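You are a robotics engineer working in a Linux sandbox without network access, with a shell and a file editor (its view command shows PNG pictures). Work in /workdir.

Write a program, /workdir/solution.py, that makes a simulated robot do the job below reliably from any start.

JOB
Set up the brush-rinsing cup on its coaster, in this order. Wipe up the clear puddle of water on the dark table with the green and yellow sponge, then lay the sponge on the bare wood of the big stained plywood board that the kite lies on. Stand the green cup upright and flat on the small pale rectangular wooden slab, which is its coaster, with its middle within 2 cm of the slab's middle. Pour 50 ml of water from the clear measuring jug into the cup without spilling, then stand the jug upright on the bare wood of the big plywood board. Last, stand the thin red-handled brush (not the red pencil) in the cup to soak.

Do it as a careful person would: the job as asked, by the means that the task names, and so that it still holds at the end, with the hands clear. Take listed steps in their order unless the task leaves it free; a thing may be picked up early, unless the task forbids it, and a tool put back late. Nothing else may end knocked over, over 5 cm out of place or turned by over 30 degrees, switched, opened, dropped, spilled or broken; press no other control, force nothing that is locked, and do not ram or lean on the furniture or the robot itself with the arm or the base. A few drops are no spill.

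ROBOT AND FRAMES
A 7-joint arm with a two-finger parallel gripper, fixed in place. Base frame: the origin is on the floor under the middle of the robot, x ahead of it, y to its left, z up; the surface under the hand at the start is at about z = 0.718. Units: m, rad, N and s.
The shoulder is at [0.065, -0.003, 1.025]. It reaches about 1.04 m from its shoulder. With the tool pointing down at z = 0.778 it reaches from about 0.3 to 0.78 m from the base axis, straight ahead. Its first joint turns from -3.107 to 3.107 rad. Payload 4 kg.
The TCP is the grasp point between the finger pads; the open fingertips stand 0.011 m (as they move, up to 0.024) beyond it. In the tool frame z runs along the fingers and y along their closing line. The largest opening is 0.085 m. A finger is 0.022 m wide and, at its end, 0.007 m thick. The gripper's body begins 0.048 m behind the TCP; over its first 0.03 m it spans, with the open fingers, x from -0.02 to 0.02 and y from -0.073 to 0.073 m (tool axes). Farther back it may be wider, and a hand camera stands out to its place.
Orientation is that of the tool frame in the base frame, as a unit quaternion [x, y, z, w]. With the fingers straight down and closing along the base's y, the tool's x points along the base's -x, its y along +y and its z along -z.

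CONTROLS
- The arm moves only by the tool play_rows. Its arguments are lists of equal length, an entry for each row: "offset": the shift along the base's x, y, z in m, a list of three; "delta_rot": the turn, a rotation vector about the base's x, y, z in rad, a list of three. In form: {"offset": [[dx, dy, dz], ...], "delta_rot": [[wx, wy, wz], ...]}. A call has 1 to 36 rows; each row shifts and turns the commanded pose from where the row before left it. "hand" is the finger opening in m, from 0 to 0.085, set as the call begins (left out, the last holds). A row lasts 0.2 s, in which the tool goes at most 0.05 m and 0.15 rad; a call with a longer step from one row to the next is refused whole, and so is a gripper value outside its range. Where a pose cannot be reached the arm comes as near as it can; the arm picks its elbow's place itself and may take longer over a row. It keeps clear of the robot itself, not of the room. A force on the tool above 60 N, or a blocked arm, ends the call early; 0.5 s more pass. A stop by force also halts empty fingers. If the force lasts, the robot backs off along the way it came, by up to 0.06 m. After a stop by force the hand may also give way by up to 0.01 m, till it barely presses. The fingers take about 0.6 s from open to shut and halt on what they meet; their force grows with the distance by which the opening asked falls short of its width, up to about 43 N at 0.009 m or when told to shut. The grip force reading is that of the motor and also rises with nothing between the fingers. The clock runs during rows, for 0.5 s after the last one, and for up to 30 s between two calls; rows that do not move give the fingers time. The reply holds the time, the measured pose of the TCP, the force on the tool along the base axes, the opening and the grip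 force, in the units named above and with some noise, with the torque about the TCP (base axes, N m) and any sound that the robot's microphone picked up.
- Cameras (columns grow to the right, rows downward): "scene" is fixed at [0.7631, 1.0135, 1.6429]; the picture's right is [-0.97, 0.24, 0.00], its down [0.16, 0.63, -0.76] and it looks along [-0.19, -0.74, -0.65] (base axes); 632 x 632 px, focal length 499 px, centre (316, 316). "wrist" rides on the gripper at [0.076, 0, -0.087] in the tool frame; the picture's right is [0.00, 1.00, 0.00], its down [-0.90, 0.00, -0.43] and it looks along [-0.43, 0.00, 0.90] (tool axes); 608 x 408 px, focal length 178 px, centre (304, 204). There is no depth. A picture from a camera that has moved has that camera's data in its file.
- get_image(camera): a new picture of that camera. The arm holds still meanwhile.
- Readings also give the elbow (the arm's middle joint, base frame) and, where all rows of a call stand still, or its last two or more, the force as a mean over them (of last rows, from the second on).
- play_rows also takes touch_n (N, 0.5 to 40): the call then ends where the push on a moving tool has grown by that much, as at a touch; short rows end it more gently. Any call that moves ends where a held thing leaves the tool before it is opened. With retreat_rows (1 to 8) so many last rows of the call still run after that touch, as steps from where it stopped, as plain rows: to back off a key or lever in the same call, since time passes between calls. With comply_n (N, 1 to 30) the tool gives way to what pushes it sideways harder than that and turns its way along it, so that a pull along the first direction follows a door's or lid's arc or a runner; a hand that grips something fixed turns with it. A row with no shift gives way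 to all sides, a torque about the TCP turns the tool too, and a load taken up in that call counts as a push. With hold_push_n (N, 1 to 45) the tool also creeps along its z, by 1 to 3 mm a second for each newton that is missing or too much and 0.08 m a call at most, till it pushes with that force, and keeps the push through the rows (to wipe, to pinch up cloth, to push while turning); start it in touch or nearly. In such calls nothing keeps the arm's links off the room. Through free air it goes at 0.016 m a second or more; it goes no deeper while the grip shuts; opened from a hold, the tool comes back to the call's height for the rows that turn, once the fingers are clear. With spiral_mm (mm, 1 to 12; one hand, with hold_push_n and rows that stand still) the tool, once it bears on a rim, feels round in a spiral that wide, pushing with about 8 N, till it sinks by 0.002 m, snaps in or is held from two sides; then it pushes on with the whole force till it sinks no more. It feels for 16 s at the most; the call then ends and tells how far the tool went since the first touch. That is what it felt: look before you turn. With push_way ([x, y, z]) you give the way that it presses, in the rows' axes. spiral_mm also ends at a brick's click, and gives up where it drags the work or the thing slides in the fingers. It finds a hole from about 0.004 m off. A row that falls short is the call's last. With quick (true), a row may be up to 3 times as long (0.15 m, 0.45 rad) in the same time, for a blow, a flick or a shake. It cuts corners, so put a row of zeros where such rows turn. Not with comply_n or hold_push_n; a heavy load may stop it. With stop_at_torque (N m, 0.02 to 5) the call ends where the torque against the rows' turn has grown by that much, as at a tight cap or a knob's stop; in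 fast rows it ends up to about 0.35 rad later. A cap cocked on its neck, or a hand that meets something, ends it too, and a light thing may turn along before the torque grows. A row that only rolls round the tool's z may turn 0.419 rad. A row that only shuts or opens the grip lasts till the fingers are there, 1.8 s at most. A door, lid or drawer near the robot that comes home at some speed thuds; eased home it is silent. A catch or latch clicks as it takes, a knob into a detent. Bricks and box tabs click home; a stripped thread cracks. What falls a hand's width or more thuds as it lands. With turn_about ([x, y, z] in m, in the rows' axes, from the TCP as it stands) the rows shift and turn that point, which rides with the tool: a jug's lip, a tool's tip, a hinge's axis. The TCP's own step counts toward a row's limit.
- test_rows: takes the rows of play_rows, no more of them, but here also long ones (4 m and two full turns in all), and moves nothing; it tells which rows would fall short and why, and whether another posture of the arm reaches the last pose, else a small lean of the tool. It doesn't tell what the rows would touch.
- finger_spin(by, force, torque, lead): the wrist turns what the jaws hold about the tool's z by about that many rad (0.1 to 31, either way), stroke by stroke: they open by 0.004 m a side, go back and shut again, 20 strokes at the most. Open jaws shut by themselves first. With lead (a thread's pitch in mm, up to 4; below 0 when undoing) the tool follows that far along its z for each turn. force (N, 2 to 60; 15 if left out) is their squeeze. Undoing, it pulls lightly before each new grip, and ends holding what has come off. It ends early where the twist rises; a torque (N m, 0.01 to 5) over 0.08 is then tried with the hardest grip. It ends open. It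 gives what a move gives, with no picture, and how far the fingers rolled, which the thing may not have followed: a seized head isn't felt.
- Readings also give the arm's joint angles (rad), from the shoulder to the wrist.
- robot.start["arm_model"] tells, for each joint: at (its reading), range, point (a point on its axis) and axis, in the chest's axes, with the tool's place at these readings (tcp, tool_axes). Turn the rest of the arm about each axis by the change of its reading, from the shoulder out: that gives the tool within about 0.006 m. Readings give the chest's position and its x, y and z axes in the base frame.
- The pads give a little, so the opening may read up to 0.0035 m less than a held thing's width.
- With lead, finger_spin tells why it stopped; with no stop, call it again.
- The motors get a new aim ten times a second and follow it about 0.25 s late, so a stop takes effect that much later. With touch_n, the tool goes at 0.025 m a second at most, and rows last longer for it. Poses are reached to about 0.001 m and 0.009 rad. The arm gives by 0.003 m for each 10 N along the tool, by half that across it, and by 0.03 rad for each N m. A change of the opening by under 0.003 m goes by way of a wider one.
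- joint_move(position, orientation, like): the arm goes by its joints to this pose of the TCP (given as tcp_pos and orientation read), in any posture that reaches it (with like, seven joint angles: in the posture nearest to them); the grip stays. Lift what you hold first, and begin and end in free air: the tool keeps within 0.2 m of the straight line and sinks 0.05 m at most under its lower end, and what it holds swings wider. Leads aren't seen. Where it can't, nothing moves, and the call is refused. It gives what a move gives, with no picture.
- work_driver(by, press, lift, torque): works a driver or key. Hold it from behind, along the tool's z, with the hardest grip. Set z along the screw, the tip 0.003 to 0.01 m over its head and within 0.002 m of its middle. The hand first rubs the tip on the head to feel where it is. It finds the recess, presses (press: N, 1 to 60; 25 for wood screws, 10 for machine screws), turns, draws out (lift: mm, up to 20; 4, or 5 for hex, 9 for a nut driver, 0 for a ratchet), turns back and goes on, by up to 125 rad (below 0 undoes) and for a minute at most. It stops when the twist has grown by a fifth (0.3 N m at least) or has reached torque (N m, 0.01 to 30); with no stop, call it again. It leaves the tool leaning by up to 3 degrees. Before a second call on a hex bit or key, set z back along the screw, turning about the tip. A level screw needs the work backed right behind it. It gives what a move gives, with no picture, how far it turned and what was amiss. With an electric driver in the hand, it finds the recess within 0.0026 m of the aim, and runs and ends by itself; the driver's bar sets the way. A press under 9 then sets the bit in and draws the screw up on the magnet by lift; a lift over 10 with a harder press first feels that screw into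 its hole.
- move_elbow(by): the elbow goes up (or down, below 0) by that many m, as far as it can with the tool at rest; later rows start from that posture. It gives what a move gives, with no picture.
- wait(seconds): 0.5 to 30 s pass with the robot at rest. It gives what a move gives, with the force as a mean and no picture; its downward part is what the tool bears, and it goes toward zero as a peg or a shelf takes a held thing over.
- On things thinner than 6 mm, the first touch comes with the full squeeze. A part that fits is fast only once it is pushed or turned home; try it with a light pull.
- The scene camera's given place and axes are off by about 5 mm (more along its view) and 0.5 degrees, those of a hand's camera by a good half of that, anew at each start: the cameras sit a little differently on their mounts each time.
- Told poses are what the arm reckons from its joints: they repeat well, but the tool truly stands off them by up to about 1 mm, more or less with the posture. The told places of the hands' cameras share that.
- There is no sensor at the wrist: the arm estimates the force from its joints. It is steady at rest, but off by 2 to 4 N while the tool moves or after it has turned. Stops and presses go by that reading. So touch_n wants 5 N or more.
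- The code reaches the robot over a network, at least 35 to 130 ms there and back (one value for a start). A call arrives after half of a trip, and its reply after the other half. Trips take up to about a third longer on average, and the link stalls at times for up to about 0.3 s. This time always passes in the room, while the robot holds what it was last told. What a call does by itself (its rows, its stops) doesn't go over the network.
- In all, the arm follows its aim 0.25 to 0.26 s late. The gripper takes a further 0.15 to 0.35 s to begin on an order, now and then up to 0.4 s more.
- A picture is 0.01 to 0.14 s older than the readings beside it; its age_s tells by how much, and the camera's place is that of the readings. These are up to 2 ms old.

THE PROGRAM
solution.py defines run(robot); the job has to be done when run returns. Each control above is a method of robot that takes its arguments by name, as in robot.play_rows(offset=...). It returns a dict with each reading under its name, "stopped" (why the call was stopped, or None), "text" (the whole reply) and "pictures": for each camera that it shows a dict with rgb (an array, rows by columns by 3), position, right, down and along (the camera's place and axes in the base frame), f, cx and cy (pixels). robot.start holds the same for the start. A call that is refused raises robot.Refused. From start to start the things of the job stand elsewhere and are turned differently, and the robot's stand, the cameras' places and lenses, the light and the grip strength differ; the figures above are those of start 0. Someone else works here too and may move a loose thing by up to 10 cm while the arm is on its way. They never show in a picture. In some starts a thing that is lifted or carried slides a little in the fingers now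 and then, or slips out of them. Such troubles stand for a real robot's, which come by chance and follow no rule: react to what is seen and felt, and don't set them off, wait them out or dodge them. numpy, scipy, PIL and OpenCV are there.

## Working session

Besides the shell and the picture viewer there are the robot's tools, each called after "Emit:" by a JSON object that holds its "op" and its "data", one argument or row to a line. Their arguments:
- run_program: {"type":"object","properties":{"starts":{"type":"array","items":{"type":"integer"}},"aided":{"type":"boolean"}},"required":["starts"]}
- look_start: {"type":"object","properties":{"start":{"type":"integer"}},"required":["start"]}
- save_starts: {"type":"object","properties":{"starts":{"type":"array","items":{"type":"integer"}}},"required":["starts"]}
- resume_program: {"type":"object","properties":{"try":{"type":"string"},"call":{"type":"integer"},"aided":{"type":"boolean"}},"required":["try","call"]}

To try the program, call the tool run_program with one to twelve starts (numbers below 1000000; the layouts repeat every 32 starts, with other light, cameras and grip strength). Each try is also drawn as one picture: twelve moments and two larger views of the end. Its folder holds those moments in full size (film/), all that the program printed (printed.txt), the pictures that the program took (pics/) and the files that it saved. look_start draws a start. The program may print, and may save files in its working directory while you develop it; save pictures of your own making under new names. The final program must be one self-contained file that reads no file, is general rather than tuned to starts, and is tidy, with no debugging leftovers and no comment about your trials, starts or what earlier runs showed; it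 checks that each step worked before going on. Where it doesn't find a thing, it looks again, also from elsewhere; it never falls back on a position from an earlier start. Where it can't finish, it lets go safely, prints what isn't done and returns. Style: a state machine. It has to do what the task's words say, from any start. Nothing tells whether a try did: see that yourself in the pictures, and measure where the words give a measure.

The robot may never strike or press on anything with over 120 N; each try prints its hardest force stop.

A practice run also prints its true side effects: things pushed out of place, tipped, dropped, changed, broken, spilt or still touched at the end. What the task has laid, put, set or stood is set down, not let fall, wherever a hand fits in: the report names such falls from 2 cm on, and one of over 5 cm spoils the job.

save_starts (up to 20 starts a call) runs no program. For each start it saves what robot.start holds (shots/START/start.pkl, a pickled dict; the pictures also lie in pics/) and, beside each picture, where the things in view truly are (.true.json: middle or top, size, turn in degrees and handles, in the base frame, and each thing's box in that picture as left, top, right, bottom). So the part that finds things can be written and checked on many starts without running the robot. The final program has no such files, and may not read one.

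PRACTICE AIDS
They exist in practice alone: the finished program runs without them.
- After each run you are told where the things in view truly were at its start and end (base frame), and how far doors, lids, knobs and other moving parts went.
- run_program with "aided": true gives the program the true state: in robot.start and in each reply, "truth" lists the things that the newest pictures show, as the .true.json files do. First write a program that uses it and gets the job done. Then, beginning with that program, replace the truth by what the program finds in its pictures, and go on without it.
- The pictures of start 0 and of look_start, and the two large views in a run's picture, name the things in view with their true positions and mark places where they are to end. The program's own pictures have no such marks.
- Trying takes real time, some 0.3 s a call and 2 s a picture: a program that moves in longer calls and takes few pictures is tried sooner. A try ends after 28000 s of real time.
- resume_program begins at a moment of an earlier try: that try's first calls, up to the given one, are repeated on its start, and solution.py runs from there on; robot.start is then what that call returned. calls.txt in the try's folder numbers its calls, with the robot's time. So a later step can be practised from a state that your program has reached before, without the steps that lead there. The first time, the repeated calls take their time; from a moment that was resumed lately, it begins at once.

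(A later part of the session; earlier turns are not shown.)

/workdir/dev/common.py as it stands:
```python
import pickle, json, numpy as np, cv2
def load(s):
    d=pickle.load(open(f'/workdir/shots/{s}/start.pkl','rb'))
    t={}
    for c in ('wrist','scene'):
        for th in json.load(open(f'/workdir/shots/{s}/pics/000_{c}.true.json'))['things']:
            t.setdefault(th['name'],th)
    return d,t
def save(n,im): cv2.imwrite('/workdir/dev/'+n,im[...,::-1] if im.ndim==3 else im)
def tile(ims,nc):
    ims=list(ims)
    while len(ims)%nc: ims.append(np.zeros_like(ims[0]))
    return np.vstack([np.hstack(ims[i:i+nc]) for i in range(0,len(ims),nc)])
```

View /workdir/dev/s0.png

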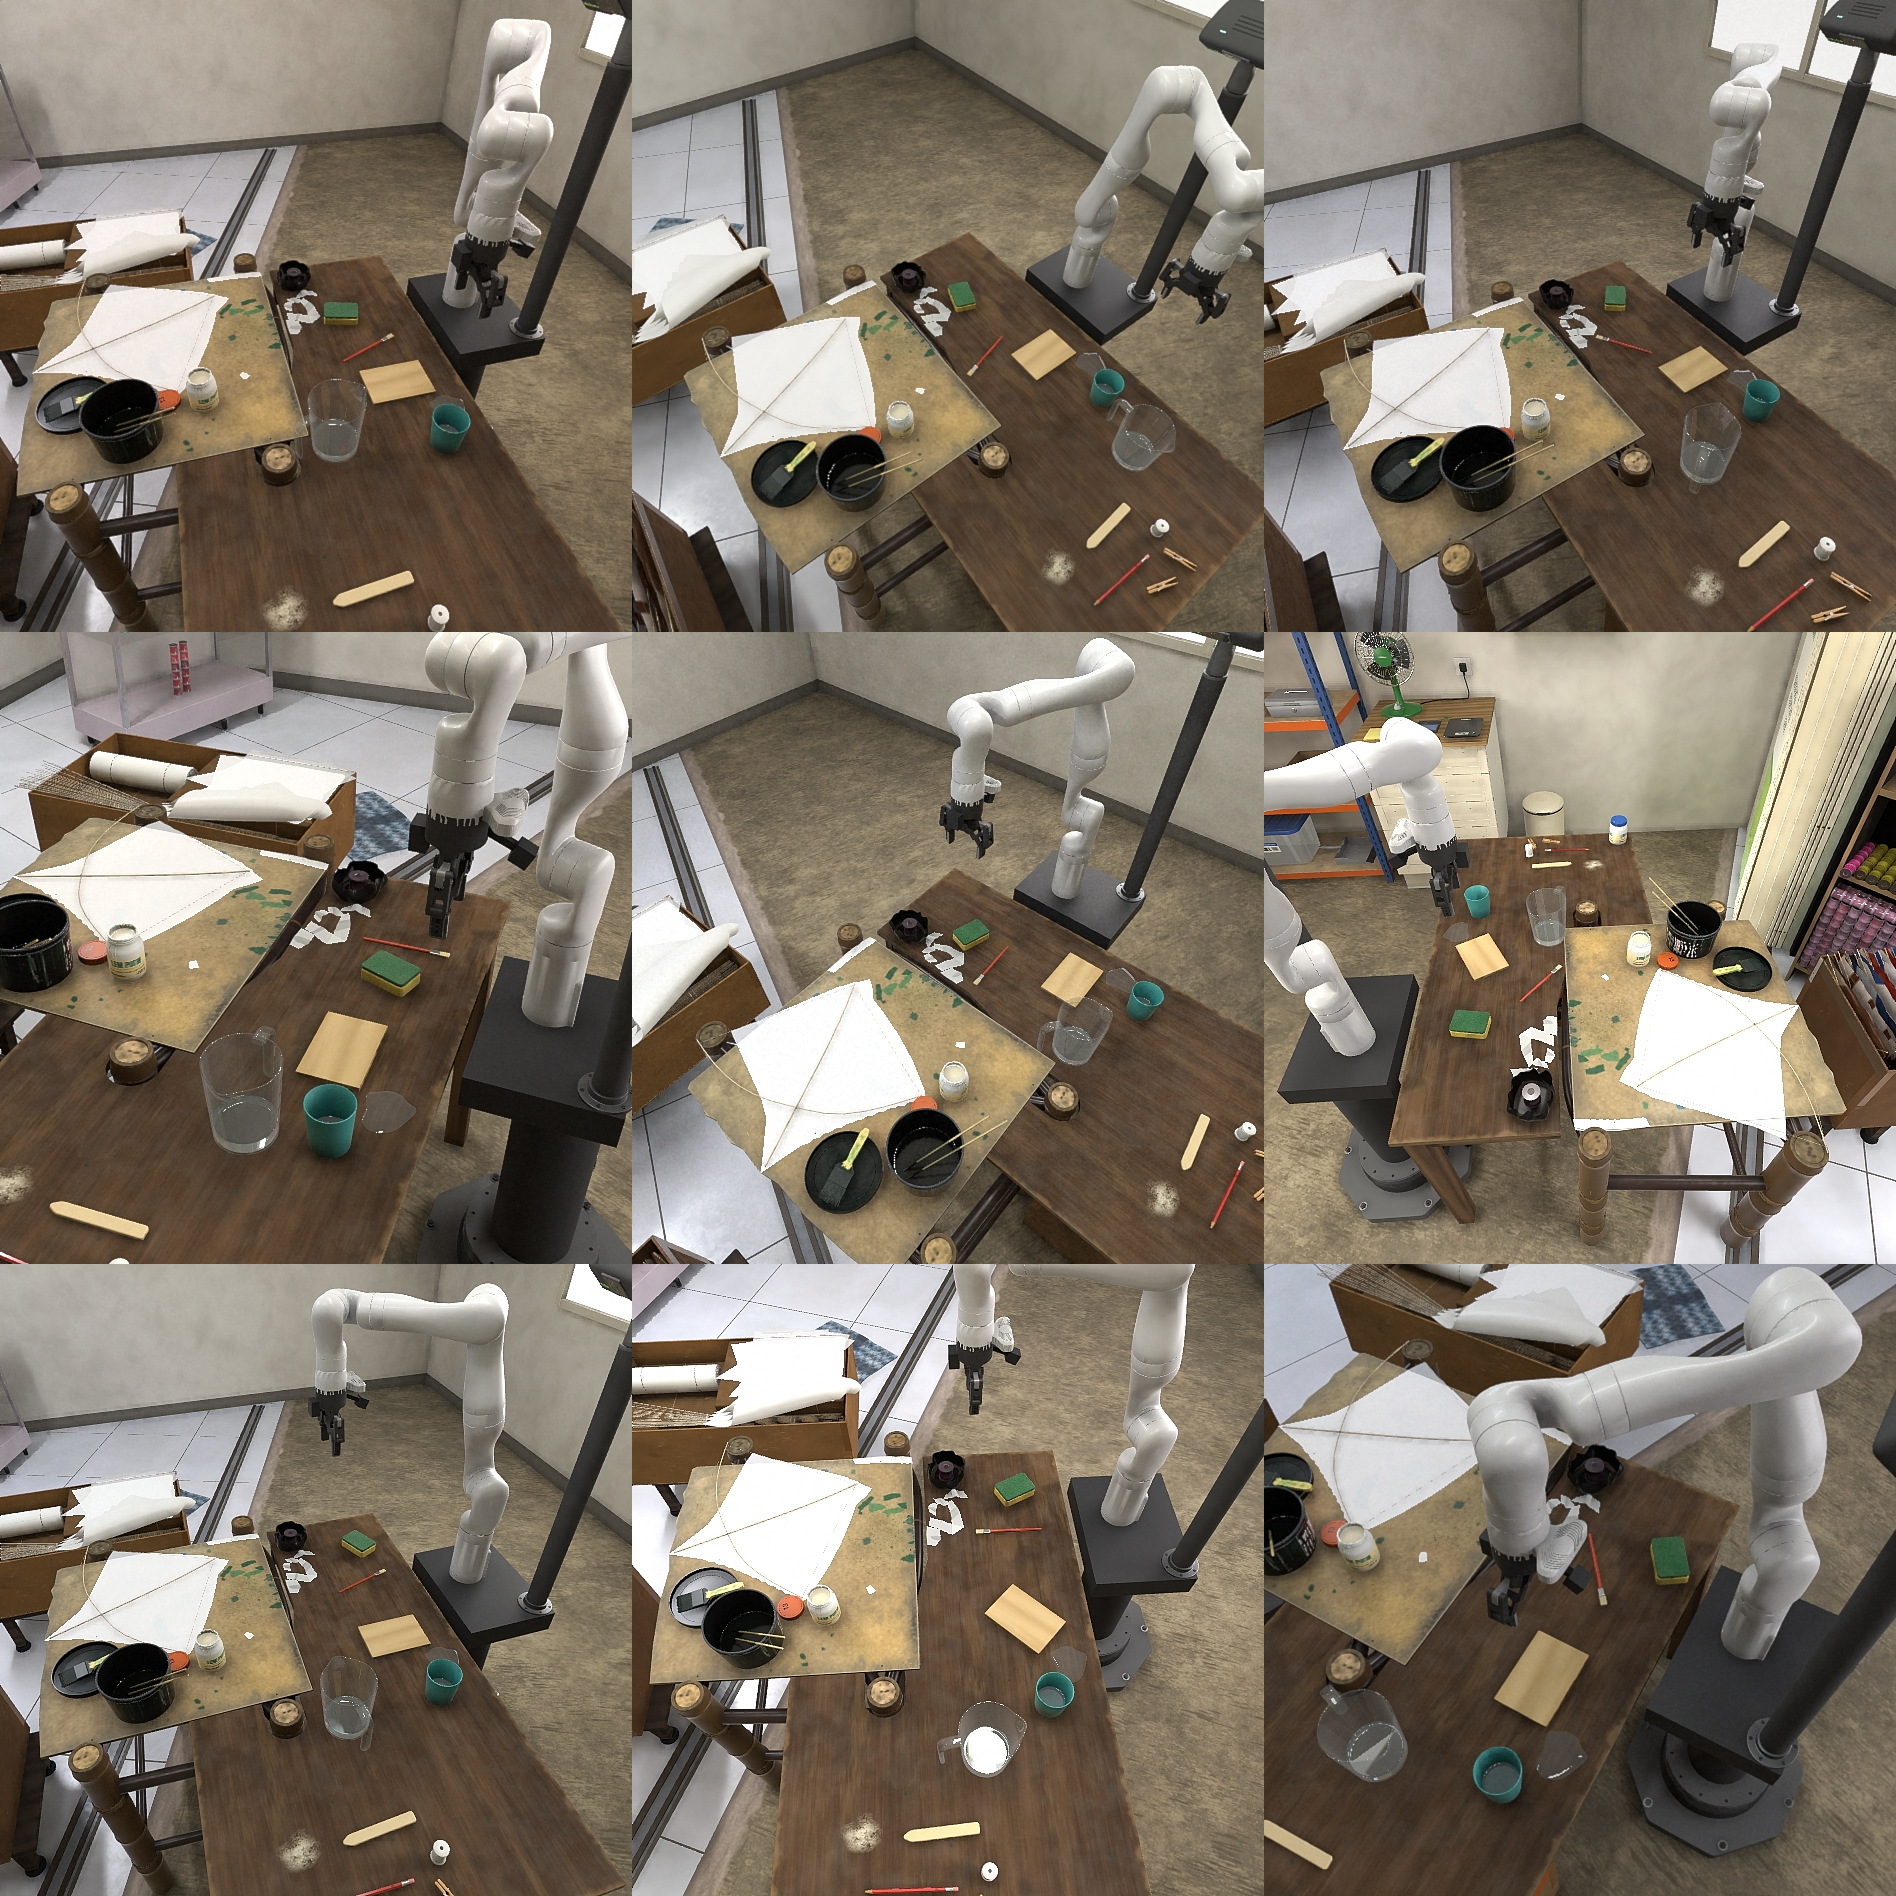

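View /workdir/dev/w0.png

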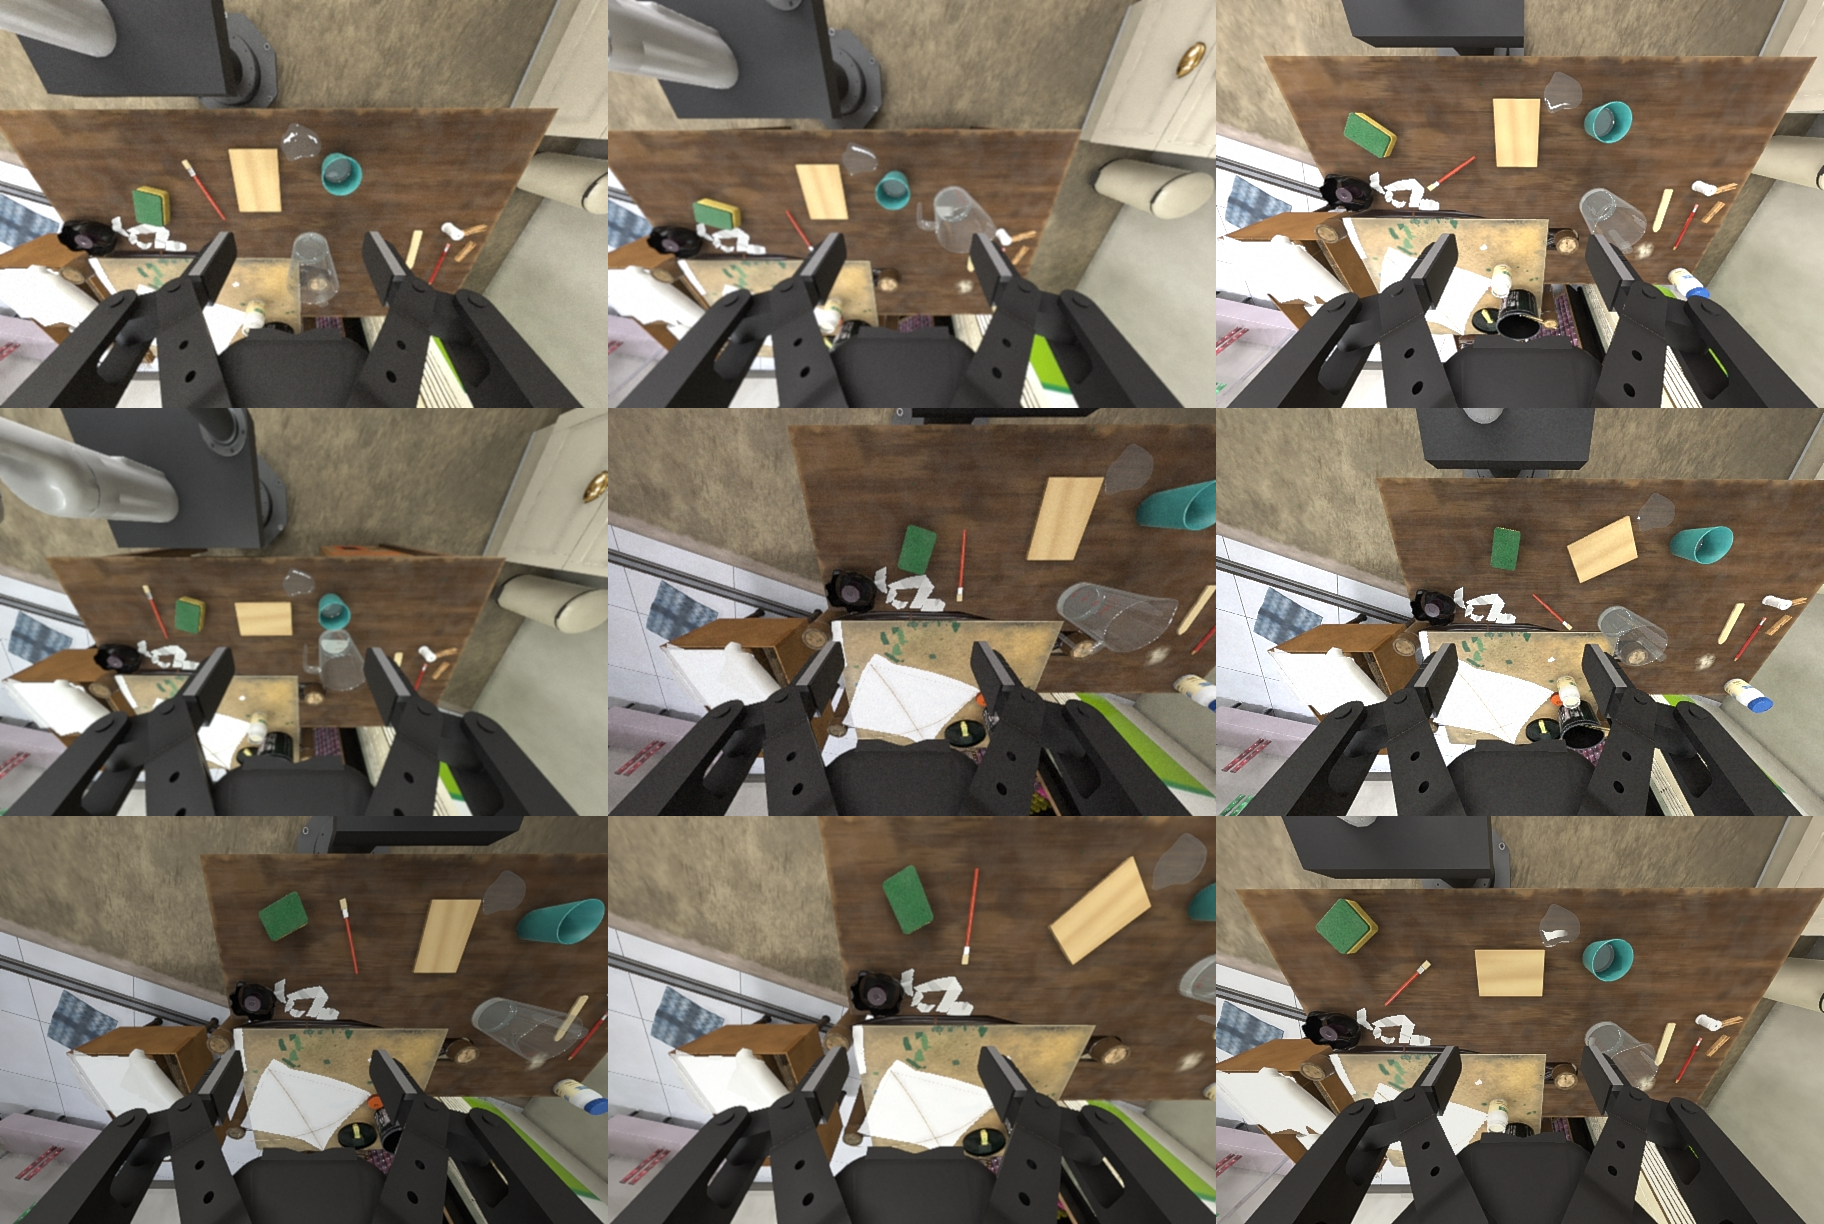

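```bash
cd /workdir/dev && python3 -c "
from common import *
for s in range(40):
    d,t=load(s)
    by=t['plywood work board']['top'][1]
    def f(n):
        if n not in t: return 'none'
        th=t[n]; c=th['centre']; y=th.get('yaw')
        if y is None:
            k=np.array(th['corners']); e=k[1]-k[0]; e2=k[2]-k[1]
            if np.linalg.norm(e2[:2])>np.linalg.norm(e[:2]): e,e2=e2,e
            y=np.degrees(np.arctan2(e[1],e[0]))
        return '%.3f %6.3f %4d'%(c[0],c[1]-by,y)
    print('%2d'%s,'%.2f %5.2f'%(t['plywood work board']['top'][0],by),'|',' | '.join(f(n) for n in ['sponge','rinse cup','dye sample board','measuring jug','glue brush']))
"
python3 -c "
from common import *
ims=[]
for s in [3,8,10,17,11,7]:
    d,_=load(s)
    t={x['name']:x for x in json.load(open(f'/workdir/shots/{s}/pics/000_scene.true.json'))['things']}
    b=t['measuring jug']['box']; cx,cy=(b[0]+b[2])//2,(b[1]+b[3])//2
    im=cv2.getRectSubPix(d['pictures']['scene']['rgb'],(160,160),(cx,cy))
    ims.append(cv2.resize(im,None,fx=3.5,fy=3.5,interpolation=cv2.INTER_CUBIC))
save('a.png',tile(ims,3))
"
```

```text
 0 0.91  0.02 | 0.413 -0.045  163 | 0.312  0.422 -170 | 0.350  0.230  -90 | 0.563  0.370   20 | 0.377  0.095 -158
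 1 0.91 -0.08 | 0.413 -0.084 -109 | 0.320  0.430  -90 | 0.350  0.230  -90 | 0.379  0.572  -95 | 0.489  0.131   16
 2 0.91 -0.03 | 0.352 -0.135 -127 | 0.320  0.430  -90 | 0.350  0.230  -90 | 0.555  0.477   32 | 0.452  0.045  -57
 3 0.91 -0.03 | 0.350  0.021  160 | 0.320  0.430  -90 | 0.368  0.235 -179 | 0.448  0.437  -90 | 0.350 -0.086 -178
 4 0.91 -0.03 | 0.408 -0.089  163 | 0.326  0.421  103 | 0.350  0.230  -90 | 0.548  0.330  -39 | 0.451  0.023    2
 5 0.91  0.07 | 0.342 -0.035  170 | 0.326  0.428  -82 | 0.348  0.221   27 | 0.561  0.311   59 | 0.527  0.104   47
 6 0.91 -0.08 | 0.306 -0.157  115 | 0.320  0.430  -90 | 0.350  0.230  -90 | 0.549  0.446   94 | 0.351  0.001 -162
 7 0.91  0.07 | 0.322 -0.173 -153 | 0.320  0.430  -90 | 0.345  0.218 -135 | 0.483  0.529    9 | 0.353 -0.045   -1
 8 0.91  0.02 | 0.260 -0.114  123 | 0.320  0.430  -90 | 0.360  0.228    0 | 0.553  0.484  -17 | 0.385 -0.033  128
 9 0.91  0.07 | 0.313 -0.095 -169 | 0.327  0.419 -129 | 0.350  0.230  -90 | 0.290  0.570  164 | 0.288  0.102  152
10 0.91 -0.08 | 0.282 -0.201 -108 | 0.320  0.430  -90 | 0.336  0.243  138 | 0.319  0.567   -8 | 0.502  0.089   92
11 0.91 -0.03 | 0.377 -0.036  176 | 0.320  0.430  -90 | 0.339  0.243  148 | 0.357  0.552   -1 | 0.553  0.309 -102
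12 0.91 -0.03 | 0.385 -0.086 -135 | 0.326  0.439  -72 | 0.350  0.230  -90 | 0.461  0.489  -84 | 0.429  0.139 -171
13 0.91  0.02 | 0.388 -0.043 -158 | 0.320  0.430  -90 | 0.334  0.241  -96 | 0.540  0.512  116 | 0.523  0.206  -20
14 0.91  0.07 | 0.394 -0.144 -114 | 0.306  0.417  117 | 0.350  0.230  -90 | 0.539  0.461 -101 | 0.325  0.034   80
15 0.91 -0.08 | 0.242 -0.112  171 | 0.327  0.412 -155 | 0.350  0.230  -90 | 0.366  0.608  166 | 0.550  0.142   80
16 0.91  0.07 | 0.380  0.019 -118 | 0.304  0.431   14 | 0.350  0.230  -90 | 0.515  0.506   -5 | 0.533  0.217  168
17 0.91 -0.03 | 0.322 -0.173   93 | 0.339  0.434  130 | 0.350  0.230  -90 | 0.559  0.314   39 | 0.410  0.044   82
18 0.91 -0.03 | 0.248 -0.170 -115 | 0.306  0.429  -53 | 0.350  0.230  -90 | 0.490  0.456 -139 | 0.370  0.149   -2
19 0.91 -0.03 | 0.316 -0.158  108 | 0.336  0.435    8 | 0.335  0.243 -157 | 0.524  0.454    6 | 0.522  0.127   50
20 0.91 -0.03 | 0.378  0.106   90 | 0.320  0.430  -90 | 0.350  0.230  -90 | 0.386  0.598   81 | 0.553  0.258 -106
21 0.91  0.07 | 0.407 -0.062 -174 | 0.319  0.412  -93 | 0.350  0.230  -90 | 0.527  0.447  129 | 0.344  0.067  -22
22 0.91 -0.08 | 0.362 -0.067 -127 | 0.320  0.430  -90 | 0.350  0.230  -90 | 0.550  0.421  -19 | 0.378  0.114  166
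23 0.91 -0.13 | 0.247 -0.007  146 | 0.328  0.422  -87 | 0.350  0.230  -90 | 0.520  0.545  176 | 0.528  0.175 -105
24 0.91 -0.13 | 0.249 -0.068 -167 | 0.320  0.430  -90 | 0.350  0.230  -90 | 0.487  0.482   37 | 0.409  0.047 -155
25 0.91  0.07 | 0.307 -0.140  124 | 0.314  0.411  160 | 0.350  0.230  -90 | 0.396  0.548  177 | 0.412  0.073  -43
26 0.91  0.07 | 0.301 -0.046  131 | 0.306  0.417  152 | 0.340  0.228 -158 | 0.471  0.449 -170 | 0.525  0.203   95
27 0.91 -0.03 | 0.351 -0.088  130 | 0.310  0.429 -111 | 0.350  0.230  -90 | 0.539  0.453  -43 | 0.468  0.089  -37
28 0.91  0.02 | 0.288  0.000  105 | 0.337  0.438 -142 | 0.350  0.230  -90 | 0.527  0.281   90 | 0.447  0.041  -50
29 0.91  0.02 | 0.379 -0.090  124 | 0.320  0.430  -90 | 0.350  0.230  -90 | 0.467  0.379   -3 | 0.524  0.101 -137
30 0.91  0.07 | 0.321 -0.064 -140 | 0.320  0.430  -90 | 0.350  0.230  -90 | 0.545  0.395  101 | 0.461  0.040    9
31 0.91 -0.13 | 0.268 -0.041 -149 | 0.319  0.413    7 | 0.350  0.230  -90 | 0.505  0.448 -167 | 0.474  0.056   88
32 0.91  0.02 | 0.413 -0.045  163 | 0.312  0.422 -170 | 0.350  0.230  -90 | 0.563  0.370   20 | 0.377  0.095 -158
33 0.91 -0.08 | 0.413 -0.084 -109 | 0.320  0.430  -90 | 0.350  0.230  -90 | 0.379  0.572  -95 | 0.489  0.131   16
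34 0.91 -0.03 | 0.352 -0.135 -127 | 0.320  0.430  -90 | 0.350  0.230  -90 | 0.555  0.477   33 | 0.452  0.045  -57
35 0.91 -0.03 | 0.350  0.021  160 | 0.320  0.430  -90 | 0.368  0.235 -179 | 0.448  0.437  -90 | 0.350 -0.086 -178
36 0.91 -0.03 | 0.408 -0.089  163 | 0.326  0.421  103 | 0.350  0.230  -90 | 0.548  0.330  -39 | 0.451  0.023    2
37 0.91  0.07 | 0.342 -0.035  170 | 0.326  0.428  -82 | 0.348  0.221   27 | 0.561  0.311   59 | 0.527  0.104   47
38 0.91 -0.08 | 0.306 -0.157  115 | 0.320  0.430  -90 | 0.350  0.230  -90 | 0.549  0.446   94 | 0.351  0.001 -162
39 0.91  0.07 | 0.322 -0.173 -154 | 0.320  0.430  -90 | 0.345  0.218 -135 | 0.484  0.529    9 | 0.353 -0.045   -1
```

View /workdir/dev/a.png

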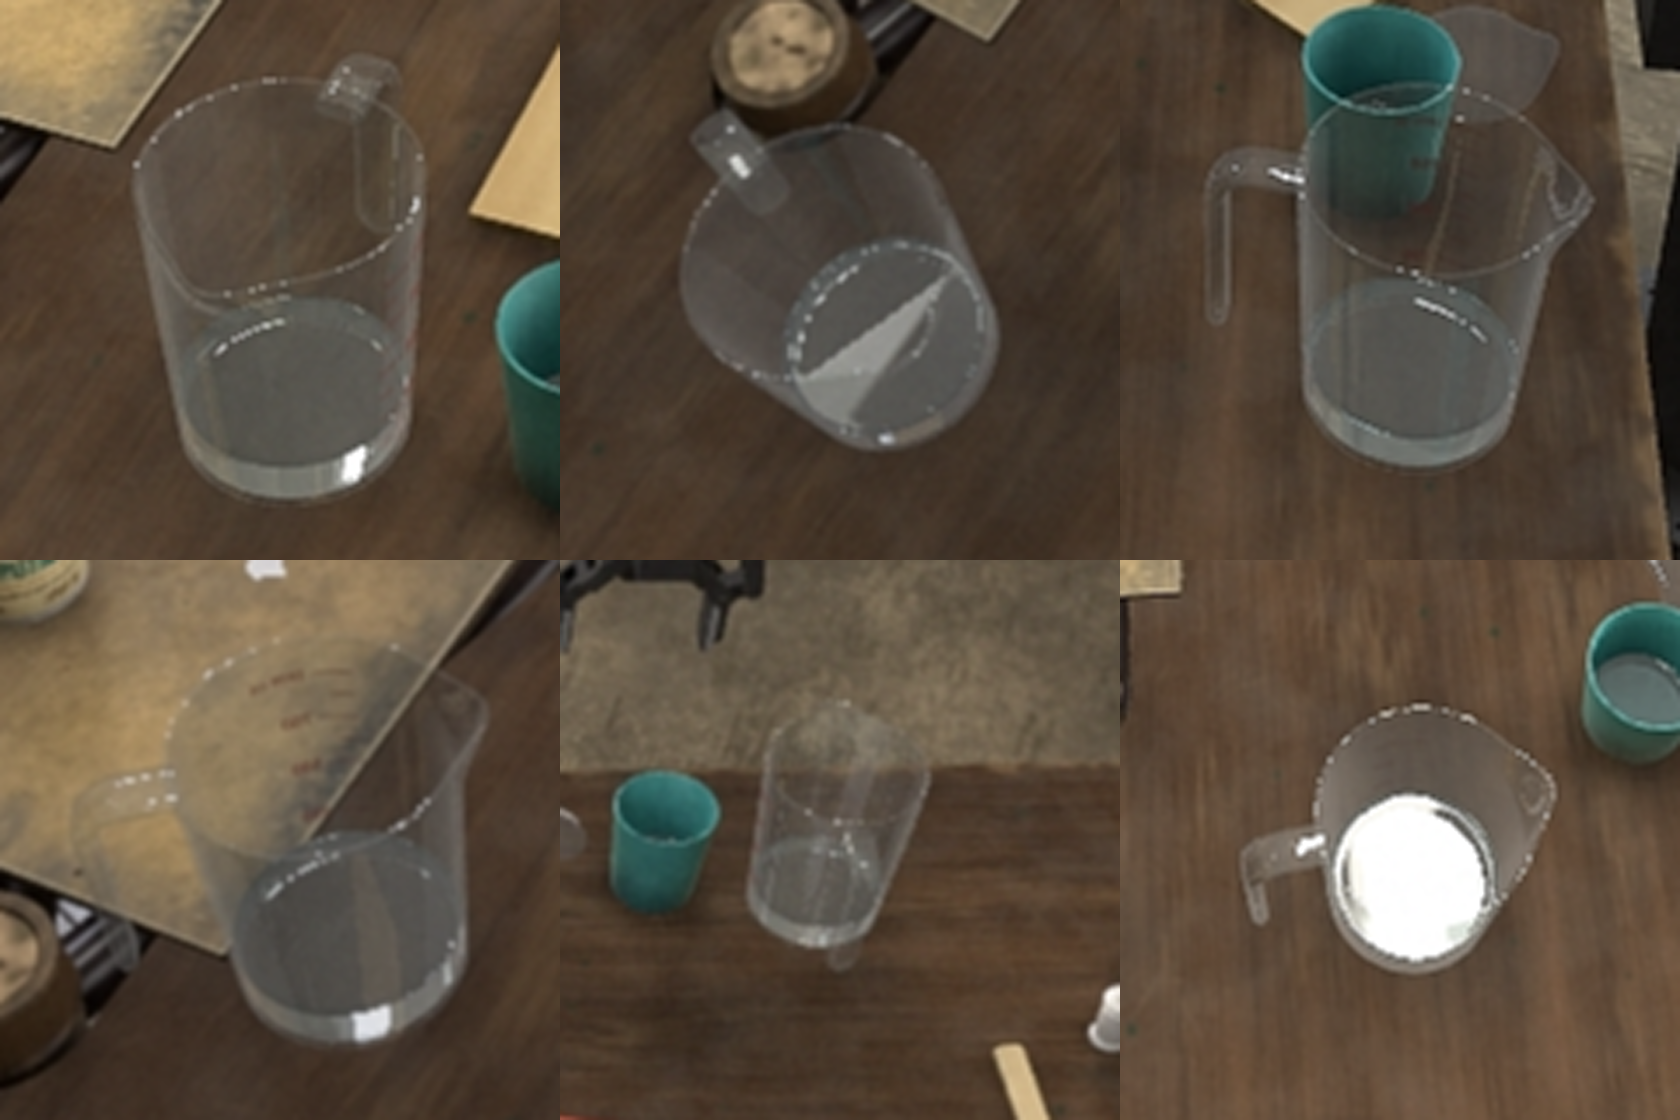

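```bash
cd /workdir && cat > dev/base0.py <<'E'
import numpy as np, pickle
from scipy.spatial.transform import Rotation as Rot
DOWN=np.diag([-1.,1.,-1.])
def rz(a): return Rot.from_rotvec([0,0,a]).as_matrix()
def ry(a): return Rot.from_rotvec([0,a,0]).as_matrix()
def rx(a): return Rot.from_rotvec([a,0,0]).as_matrix()
class Arm:
    def __init__(s,robot):
        s.r=robot; s.last=robot.start; s.n=0
    @property
    def p(s): return np.array(s.last['tcp_pos'])
    @property
    def R(s): return Rot.from_quat(s.last['orientation']).as_matrix()
    def show(s,tag=''):
        l=s.last
        print(tag,'t',l['t'],'p',l['tcp_pos'],'F',l['contact_force'],'T',l['ft_torque'],'gap',l['finger_gap'],l['finger_force'],'q',l['joint angles'],'stop',l['stopped'],{k:v for k,v in l.items() if k not in ('t','tcp_pos','contact_force','ft_torque','finger_gap','finger_force','joint angles','stopped','text','pictures','truth','arm_model','elbow','chest position','chest axes','orientation')})
    def move(s,p=None,R=None,v=0.2,w=0.6,**kw):
        p=s.p if p is None else np.array(p); R=s.R if R is None else R
        d=p-s.p; rv=Rot.from_matrix(R@s.R.T).as_rotvec()
        n=max(1,int(np.ceil(max(np.linalg.norm(d)/(v*.2),np.linalg.norm(rv)/(w*.2)))))
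        k=n
        while k>0:
            m=min(k,36); k-=m
            s.last=s.r.play_rows(offset=[list(d/n)]*m,delta_rot=[list(rv/n)]*m,**kw)
            if s.last['stopped']: break
        return s.last
    def hand(s,g,n=1):
        s.last=s.r.play_rows(offset=[[0,0,0]]*n,delta_rot=[[0,0,0]]*n,hand=g); return s.last
    def wait(s,t): s.last=s.r.wait(seconds=t); return s.last
    def pic(s,cam='wrist',tag=''):
        r=s.r.get_image(camera=cam); s.last=r if 'tcp_pos' in r else s.last
        pickle.dump(r,open(f'p{s.n:03d}_{cam}_{tag}.pkl','wb')); s.n+=1
        return r
def truth(r):
    t=r['truth']
    if isinstance(t,dict): t=t.get('things',t)
    return {x['name']:x for x in t}
E
cat dev/base0.py > solution.py; cat >> solution.py <<'E'
def run(robot):
    a=Arm(robot)
    print(robot.start['truth'])
    T=truth(robot.start)
    j=np.array(T['measuring jug']['centre'])
    r=a.move([0.33,0.35,0.90],DOWN); print(r['text']); print(r.keys(), list(r.get('pictures',{})))
    r=a.pic(tag='puddle'); print(r['text']); print(r.keys())
    for i in range(4): a.wait(1); a.show('wait1')
    print(a.last['text'])
    for i in range(3): a.wait(5); a.show('wait5')
    a.move([0.36,0.442,0.86],DOWN); a.show(); a.pic(tag='cup')
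    a.move([0.36,0.442,0.95],DOWN)
    a.move([j[0]+0.076,j[1],0.95],DOWN); a.show(); a.pic(tag='jug')
    a.move([j[0]+0.03,j[1],0.90],DOWN); a.show(); a.pic(tag='jug')
    a.move([j[0]-0.06,j[1],0.95],DOWN@ry(-0.5)); a.show(); a.pic(tag='jug')
    a.move([j[0]-0.06,j[1],0.95],DOWN@ry(0.5)); a.show(); a.pic(tag='jug')
    a.move([j[0]+0.076,j[1]-0.18,0.90],DOWN); a.show(); a.pic(tag='jug')
    a.move([j[0]+0.076,j[1]-0.12,0.82],rz(np.radians(110))@DOWN@ry(0.6)); a.show(); a.pic(tag='jug'); a.pic('scene')
    a.move([0.72,0.15,1.0],DOWN@ry(0.3)); a.show(); r=a.pic(tag='board'); print(r['truth'])
    r=robot.test_rows(offset=[[0.3,0,0],[0,0,0.1]],delta_rot=[[0,0,0]]*2); print(r)
    r=robot.test_rows(offset=[[-0.1,0,0],[0,0,0.1]],delta_rot=[[0,0,0]]*2); print(r)
    r=robot.test_rows(offset=[[-0.2,0,0],[0,0,0.],[0,0,0]],delta_rot=[[0,0,2]]*3); print(r)
E
```

```text
(no output)
```

Emit:
{"op": "run_program", "data": {
  "starts": [0],
  "aided": true
}}

```text
start 0: the program ran to its end; ended at 50 s after 30 calls; force stops 0; side effects: none; picture: runs/003_start0/film.png
truly, at the start (base frame, m): sponge middle [0.413, -0.025, 0.734]; plywood work board top [0.91, 0.02, 0.72], turned -90.0 degrees; rinse cup middle [0.312, 0.442, 0.761], turned -170.0 degrees; dye sample board middle [0.35, 0.25, 0.722], turned -90.0 degrees; measuring jug middle [0.563, 0.39, 0.79], turned 20.0 degrees; glue brush middle [0.377, 0.115, 0.721], turned -158.0 degrees
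truly, at the end (base frame, m): sponge middle [0.413, -0.025, 0.734]; plywood work board top [0.91, 0.02, 0.72], turned -90.0 degrees; rinse cup middle [0.312, 0.442, 0.761], turned -170.0 degrees; dye sample board middle [0.35, 0.25, 0.722], turned -90.0 degrees; measuring jug middle [0.563, 0.39, 0.79], turned 20.0 degrees; glue brush middle [0.377, 0.115, 0.721], turned -158.0 degrees; paper scrap middle [0.713, 0.133, 0.721], its own corners [[0.7, 0.138, 0.72], [0.715, 0.12, 0.72], [0.724, 0.126, 0.72], [0.712, 0.147, 0.72]], 100% lying open; glue jar middle [0.818, 0.196, 0.766], turned -58.0 degrees; glue jar cap middle [0.903, 0.177, 0.727], turned -90.0 degrees; paper offcut middle [0.552, -0.02, 0.719], its own corners [[0.532, -0.007, 0.723], [0.535, -0.044, 0.719], [0.567, -0.055, 0.718], [0.568, 0.005, 0.718]], 100% lying open; stirring stick middle [0.957, 0.277, 0.798], turned 150.0 degrees; stirring stick middle [0.958, 0.304, 0.81], turned 147.0 degrees; paper offcut middle [0.522, -0.053, 0.719], its own corners [[0.5, -0.023, 0.718], [0.469, -0.045, 0.718], [0.558, -0.086, 0.718], [0.555, -0.053, 0.718]], 100% lying open; dye pail middle [0.986, 0.256, 0.772], turned -76.0 degrees; paper offcut middle [0.49, -0.087, 0.72], its own corners [[0.468, -0.048, 0.718], [0.478, -0.1, 0.722], [0.507, -0.13, 0.718], [0.499, -0.026, 0.718]], 100% lying open; paper offcut middle [0.485, -0.158, 0.72], its own corners [[0.449, -0.144, 0.718], [0.46, -0.17, 0.718], [0.494, -0.173, 0.721], [0.518, -0.145, 0.718]], 100% lying open
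: 20.0, 'tilt': 0, 'foot_top_z': [0.718, 0.863], 'handles': [[0.638, 0.417, 0.798]]}, {'name': 'glue brush', 'centre': [0.377, 0.115, 0.721], 'size': [0.173, 0.013, 0.007], 'yaw': -158.0, 'tilt': 0, 'foot_top_z': [0.718, 0.725]}, {'name': 'paper scrap', 'centre': [0.713, 0.133, 0.721], 'corners': [[0.724, 0.126, 0.72], [0.712, 0.147, 0.72], [0.7, 0.138, 0.72], [0.715, 0.12, 0.72]], 'top_z': 0.722, 'own_corners': [[0.7, 0.138, 0.72], [0.715, 0.12, 0.72], [0.724, 0.126, 0.72], [0.712, 0.147, 0.72]], 'lies_open': 1.0}, {'name': 'glue jar', 'centre': [0.818, 0.196, 0.766], 'size': [0.068, 0.067, 0.092], 'yaw': -58.0, 'tilt': 0, 'foot_top_z': [0.72, 0.812]}, {'name': 'glue jar cap', 'centre': [0.903, 0.177, 0.727], 'size': [0.062, 0.062, 0.015], 'yaw': -90.0, 'tilt': 0, 'foot_top_z': [0.72, 0.735]}, {'name': 'paper offcut', 'centre': [0.552, -0.02, 0.719], 'corners': [[0.567, -0.055, 0.718], [0.568, 0.005, 0.718], [0.547, 0.011, 0.718], [0.535, -0.044, 0.719]], 'top_z': 0.723, 'own_corners': [[0.532, -0.007, 0.723], [0.535, -0.044, 0.719], [0.567, -0.055, 0.718], [0.568, 0.005, 0.718]], 'lies_open': 1.0}, {'name': 'stirring stick', 'centre': [0.957, 0.277, 0.798], 'size': [0.25, 0.004, 0.003], 'yaw': 150.0, 'tilt': 36, 'foot_top_z': [0.724, 0.872]}, {'name': 'stirring stick', 'centre': [0.958, 0.304, 0.81], 'size': [0.282, 0.004, 0.003], 'yaw': 147.0, 'tilt': 38, 'foot_top_z': [0.724, 0.897]}, {'name': 'paper offcut', 'centre': [0.522, -0.053, 0.719], 'corners': [[0.56, -0.058, 0.718], [0.5, -0.023, 0.718], [0.469, -0.045, 0.718], [0.558, -0.086, 0.718]], 'top_z': 0.721, 'own_corners': [[0.5, -0.023, 0.718], [0.469, -0.045, 0.718], [0.558, -0.086, 0.718], [0.555, -0.053, 0.718]], 'lies_open': 1.0}, {'name': 'dye pail', 'centre': [0.986, 0.256, 0.772], 'size': [0.157, 0.157, 0.104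], 'yaw': -76.0, 'tilt': 0, 'foot_top_z': [0.72, 0.824]}, {'name': 'paper offcut', 'centre': [0.49, -0.087, 0.72], 'corners': [[0.507, -0.13, 0.718], [0.499, -0.026, 0.718], [0.468, -0.048, 0.718], [0.495, -0.142, 0.718]], 'top_z': 0.725, 'own_corners': [[0.468, -0.048, 0.718], [0.478, -0.1, 0.722], [0.507, -0.13, 0.718], [0.499, -0.026, 0.718]], 'lies_open': 1.0}, {'name': 'paper offcut', 'centre': [0.485, -0.158, 0.72], 'corners': [[0.511, -0.16, 0.718], [0.518, -0.145, 0.718], [0.449, -0.144, 0.718], [0.46, -0.17, 0.718]], 'top_z': 0.724, 'own_corners': [[0.449, -0.144, 0.718], [0.46, -0.17, 0.718], [0.494, -0.173, 0.721], [0.518, -0.145, 0.718]], 'lies_open': 1.0}], 'pictures': {}}
```

```bash
cd /workdir/runs/003_start0 && ls . pics | head -80; cut -c1-700 printed.txt; head -5 calls.txt | cut -c1-200
```

```text
.:
calls.txt
film
film.png
p000_wrist_puddle.pkl
p001_wrist_cup.pkl
p002_wrist_jug.pkl
p003_wrist_jug.pkl
p004_wrist_jug.pkl
p005_wrist_jug.pkl
p006_wrist_jug.pkl
p007_wrist_jug.pkl
p008_scene_.pkl
p009_wrist_board.pkl
pics
printed.txt
solution.py

pics:
000_scene.json
000_scene.png
000_wrist.json
000_wrist.png
002_wrist.json
002_wrist.png
015_wrist.json
015_wrist.png
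019_wrist.json
019_wrist.png
021_wrist.json
021_wrist.png
023_wrist.json
023_wrist.png
026_wrist.json
026_wrist.png
028_wrist.json
028_wrist.png
031_wrist.json
031_wrist.png
032_scene.json
032_scene.png
034_wrist.json
034_wrist.png
[{'name': 'sponge', 'centre': [0.413, -0.025, 0.734], 'corners': [[0.464, -0.009, 0.735], [0.378, 0.016, 0.721], [0.362, -0.041, 0.735], [0.448, -0.066, 0.747]], 'top_z': 0.75}, {'name': 'plywood work board', 'top': [0.91, 0.02, 0.72], 'size': [0.64, 0.6], 'yaw': -90.0}, {'name': 'rinse cup', 'centre': [0.312, 0.442, 0.761], 'size': [0.078, 0.076, 0.085], 'yaw': -170.0, 'tilt': 0, 'foot_top_z': [0.718, 0.803]}, {'name': 'dye sample board', 'centre': [0.35, 0.25, 0.722], 'size': [0.11, 0.16, 0.009], 'yaw': -90.0, 'tilt': 0, 'foot_top_z': [0.718, 0.727]}, {'name': 'measuring jug', 'centre': [0.563, 0.39, 0.79], 'size': [0.173, 0.12, 0.145], 'yaw': 20.0, 'tilt': 0, 'foot_top_z': [0.718, 0.863],
t: 1.6
tcp_pos: [0.3297, 0.3502, 0.8998]
orientation: [0.0, 1.0, -0.001, -0.002]
contact_force: [0.2, 2.4, -0.2]
ft_torque: [-0.26, -0.05, -0.02]
finger_gap: 0.0851
finger_force: 0.1
joint angles: [0.899, 0.476, -0.017, 1.744, 0.009, 0.927, 2.222]
elbow: [0.184, 0.147, 1.3989]
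joints allow a turn about the tool's z of: [6.283, -1.92]
chest position: [0.0001, -0.0001, 1.0248]
chest axes: [[1.0, 0.0, 0.0], [0.0, 1.0, 0.0], [0.0, 0.0, 1.0]]
dict_keys(['stopped', 'text', 't', 'tcp_pos', 'orientation', 'contact_force', 'ft_torque', 'finger_gap', 'finger_force', 'joint angles', 'elbow', "joints allow a turn about the tool's z of", 'chest position', 'chest axes', 'truth', 'pictures']) []
taken
dict_keys(['stopped', 'text', 'taken', 'truth', 'pictures'])
wait1 t 3.3 p [0.3296, 0.3504, 0.9] F [-0.1, 2.0, 0.3] T [-0.29, 0.2, 0.04] gap 0.0851 0.0 q [0.901, 0.475, -0.016, 1.745, 0.009, 0.925, 2.22] stop None {'mean force': [0.15, 1.99, 0.13]}
wait1 t 4.9 p [0.3296, 0.3503, 0.9] F [-0.1, 2.4, 0.3] T [-0.36, 0.12, 0.03] gap 0.0851 0.0 q [0.901, 0.475, -0.016, 1.745, 0.009, 0.923, 2.22] stop None {'mean force': [-0.07, 2.34, 0.37]}
wait1 t 6.5 p [0.3296, 0.3503, 0.9] F [0.0, 2.4, 0.5] T [-0.22, 0.23, 0.11] gap 0.0851 0.0 q [0.901, 0.475, -0.016, 1.745, 0.009, 0.923, 2.22] stop None {'mean force': [-0.04, 2.38, 0.29]}
wait1 t 8.1 p [0.3296, 0.3503, 0.9] F [0.1, 2.4, 0.1] T [-0.12, 0.19, 0.03] gap 0.0851 0.1 q [0.901, 0.475, -0.016, 1.745, 0.009, 0.923, 2.22] stop None {'mean force': [0.17, 2.39, 0.22]}
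t: 8.1
tcp_pos: [0.3296, 0.3503, 0.9]
orientation: [0.0, 1.0, -0.001, -0.001]
contact_force: [0.1, 2.4, 0.1]
mean force: [0.17, 2.39, 0.22]
ft_torque: [-0.12, 0.19, 0.03]
finger_gap: 0.0851
finger_force: 0.1
joint angles: [0.901, 0.475, -0.016, 1.745, 0.009, 0.923, 2.22]
elbow: [0.184, 0.147, 1.3989]
chest position: [0.0001, -0.0001, 1.0248]
chest axes: [[1.0, 0.0, 0.0], [0.0, 1.0, 0.0], [0.0, 0.0, 1.0]]
wait5 t 13.7 p [0.3296, 0.3504, 0.9] F [0.8, 2.0, 0.6] T [-0.11, 0.33, 0.08] gap 0.0851 0.1 q [0.901, 0.475, -0.016, 1.745, 0.009, 0.925, 2.22] stop None {'mean force': [0.27, 2.1, 0.27]}
wait5 t 19.3 p [0.3296, 0.3503, 0.9] F [1.0, 1.6, 0.7] T [-0.15, 0.29, 0.11] gap 0.0851 0.0 q [0.901, 0.475, -0.016, 1.745, 0.009, 0.925, 2.22] stop None {'mean force': [0.93, 1.64, 0.53]}
wait5 t 24.9 p [0.3296, 0.3503, 0.9] F [0.5, 0.8, 1.1] T [0.05, 0.16, 0.08] gap 0.0851 0.0 q [0.901, 0.475, -0.016, 1.745, 0.009, 0.925, 2.22] stop None {'mean force': [0.67, 1.12, 1.01]}
 t 26.2 p [0.3599, 0.4419, 0.8591] F [2.3, -0.4, 0.1] T [0.06, 0.34, -0.02] gap 0.0851 0.0 q [0.955, 0.712, -0.031, 1.449, 0.024, 0.988, 2.149] stop None {"joints allow a turn about the tool's z of": [6.109, -1.571]}
 t 30.2 p [0.6385, 0.3903, 0.9492] F [2.0, 0.8, -0.6] T [0.02, 0.25, 0.03] gap 0.0851 0.1 q [0.59, 1.199, -0.009, 0.112, 0.003, 1.824, 2.548] stop None {"joints allow a turn about the tool's z of": [5.585, -0.524]}
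 t 32.5 p [0.594, 0.3908, 0.9015] F [2.7, -0.4, 0.3] T [0.13, 0.34, 0.23] gap 0.0851 0.1 q [0.637, 0.986, 0.019, 0.73, -0.014, 1.426, 2.515] stop None {"joints allow a turn about the tool's z of": [5.934, -0.698]}
 t 35.0 p [0.5027, 0.3889, 0.9488] F [0.9, -0.3, -0.2] T [0.15, 0.03, 0.03] gap 0.0851 0.1 q [1.089, 0.553, 0.264, 1.573, 0.367, 0.74, 2.021] stop None {"joints allow a turn about the tool's z of": [6.283, -1.396]}
 t 41.5 p [0.5027, 0.389, 0.9522] F [0.8, 0.8, -1.2] T [0.09, 0.26, 0.07] gap 0.0851 0.1 q [0.511, 1.196, -0.574, 0.283, 0.188, 2.051, 2.361] stop None {"joints allow a turn about the tool's z of": [0.0, 0.0]}
 t 44.2 p [0.6392, 0.2112, 0.8983] F [0.1, 0.9, -0.8] T [0.12, -0.01, -0.04] gap 0.0851 0.0 q [0.241, 0.892, -0.278, 0.974, 0.232, 1.325, 2.663] stop None {"joints allow a turn about the tool's z of": [6.283, -0.524]}
 t 47.5 p [0.6381, 0.2345, 0.8654] F [2.0, 0.7, 1.2] T [0.13, 0.42, -0.06] gap 0.0851 0.1 q [0.232, 1.37, -1.518, 0.646, 1.55, 1.967, 3.058] stop None {'out of reach, approached as far as the arm can': 'row 8 (row 8: joint 7 at its end (1 is at the shoulder); short by 0.007 m and 0.122 rad)', "joints allow a turn about the tool's z of": [6.109, 0.0]}
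 t 49.0 p [0.6453, 0.2255, 0.8786] F [3.2, 0.6, 0.9] T [0.08, 0.53, -0.07] gap 0.0851 0.0 q [0.239, 1.4, -1.7, 0.559, 1.712, 2.046, 3.065] stop None {'out of reach, approached as far as the arm can': 'row 1 (row 1: joint 6, 7 at its end (1 is at the shoulder); short by 0.008 m and 0.035 rad)', "joints allow a turn about the tool's z of": [6.109, 0.0]}
[{'name': 'sponge', 'centre': [0.413, -0.025, 0.734], 'corners': [[0.464, -0.009, 0.735], [0.378, 0.016, 0.721], [0.362, -0.041, 0.735], [0.448, -0.066, 0.747]], 'top_z': 0.75}, {'name': 'plywood work board', 'top': [0.91, 0.02, 0.72], 'size': [0.64, 0.6], 'yaw': -90.0}, {'name': 'rinse cup', 'centre': [0.312, 0.442, 0.761], 'size': [0.078, 0.076, 0.085], 'yaw': -170.0, 'tilt': 0, 'foot_top_z': [0.718, 0.803]}, {'name': 'dye sample board', 'centre': [0.35, 0.25, 0.722], 'size': [0.11, 0.16, 0.009], 'yaw': -90.0, 'tilt': 0, 'foot_top_z': [0.718, 0.727]}, {'name': 'measuring jug', 'centre': [0.563, 0.39, 0.79], 'size': [0.173, 0.12, 0.145], 'yaw': 20.0, 'tilt': 0, 'foot_top_z': [0.718, 0.863],
{'stopped': None, 'text': 'would fall short: row 1, 2 (row 1: joint 6, 7 at its end (1 is at the shoulder); short by 0.299 m and 0.0 rad; no clear posture reaches the last pose from here)', 'would fall short': 'row 1, 2 (row 1: joint 6, 7 at its end (1 is at the shoulder); short by 0.299 m and 0.0 rad; no clear posture reaches the last pose from here)', 'truth': [{'name': 'sponge', 'centre': [0.413, -0.025, 0.734], 'corners': [[0.464, -0.009, 0.735], [0.378, 0.016, 0.721], [0.362, -0.041, 0.735], [0.448, -0.066, 0.747]], 'top_z': 0.75}, {'name': 'plywood work board', 'top': [0.91, 0.02, 0.72], 'size': [0.64, 0.6], 'yaw': -90.0}, {'name': 'rinse cup', 'centre': [0.312, 0.442, 0.761], 'size': 
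{'stopped': None, 'text': 'every row is in reach', 'every row is in reach': '', 'truth': [{'name': 'sponge', 'centre': [0.413, -0.025, 0.734], 'corners': [[0.464, -0.009, 0.735], [0.378, 0.016, 0.721], [0.362, -0.041, 0.735], [0.448, -0.066, 0.747]], 'top_z': 0.75}, {'name': 'plywood work board', 'top': [0.91, 0.02, 0.72], 'size': [0.64, 0.6], 'yaw': -90.0}, {'name': 'rinse cup', 'centre': [0.312, 0.442, 0.761], 'size': [0.078, 0.076, 0.085], 'yaw': -170.0, 'tilt': 0, 'foot_top_z': [0.718, 0.803]}, {'name': 'dye sample board', 'centre': [0.35, 0.25, 0.722], 'size': [0.11, 0.16, 0.009], 'yaw': -90.0, 'tilt': 0, 'foot_top_z': [0.718, 0.727]}, {'name': 'measuring jug', 'centre': [0.563, 0.39, 0
{'stopped': None, 'text': 'would fall short: row 1, 2 (row 1: joint 6, 7 at its end (1 is at the shoulder); short by 0.184 m and 1.85 rad; another posture of the arm reaches the last pose)', 'would fall short': 'row 1, 2 (row 1: joint 6, 7 at its end (1 is at the shoulder); short by 0.184 m and 1.85 rad; another posture of the arm reaches the last pose)', 'truth': [{'name': 'sponge', 'centre': [0.413, -0.025, 0.734], 'corners': [[0.464, -0.009, 0.735], [0.378, 0.016, 0.721], [0.362, -0.041, 0.735], [0.448, -0.066, 0.747]], 'top_z': 0.75}, {'name': 'plywood work board', 'top': [0.91, 0.02, 0.72], 'size': [0.64, 0.6], 'yaw': -90.0}, {'name': 'rinse cup', 'centre': [0.312, 0.442, 0.761], 'size'
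1 1.6 s play_rows
2 1.7 s get_image
3 3.3 s wait
4 4.9 s wait
5 6.5 s wait
```

```bash
cd /workdir/dev && cat >> common.py <<'E'
import glob,os
def pics(run,cam=None):
    out=[]
    d=glob.glob(f'/workdir/runs/{run:03d}_*')[0]
    for f in sorted(glob.glob(d+'/pics/*.png')):
        if cam and cam not in os.path.basename(f): continue
        p=json.load(open(f[:-4]+'.json'))
        for k in ('position','right','down','along'): p[k]=np.array(p[k])
        p['rgb']=cv2.imread(f)[...,::-1].copy(); p['name']=os.path.basename(f)[:-4]
        out.append(p)
    return out
E
python3 -c "
from common import *
save('a.png',tile([p['rgb'] for p in pics(3,'wrist')[1:]],3))"
```

```text
(no output)
```

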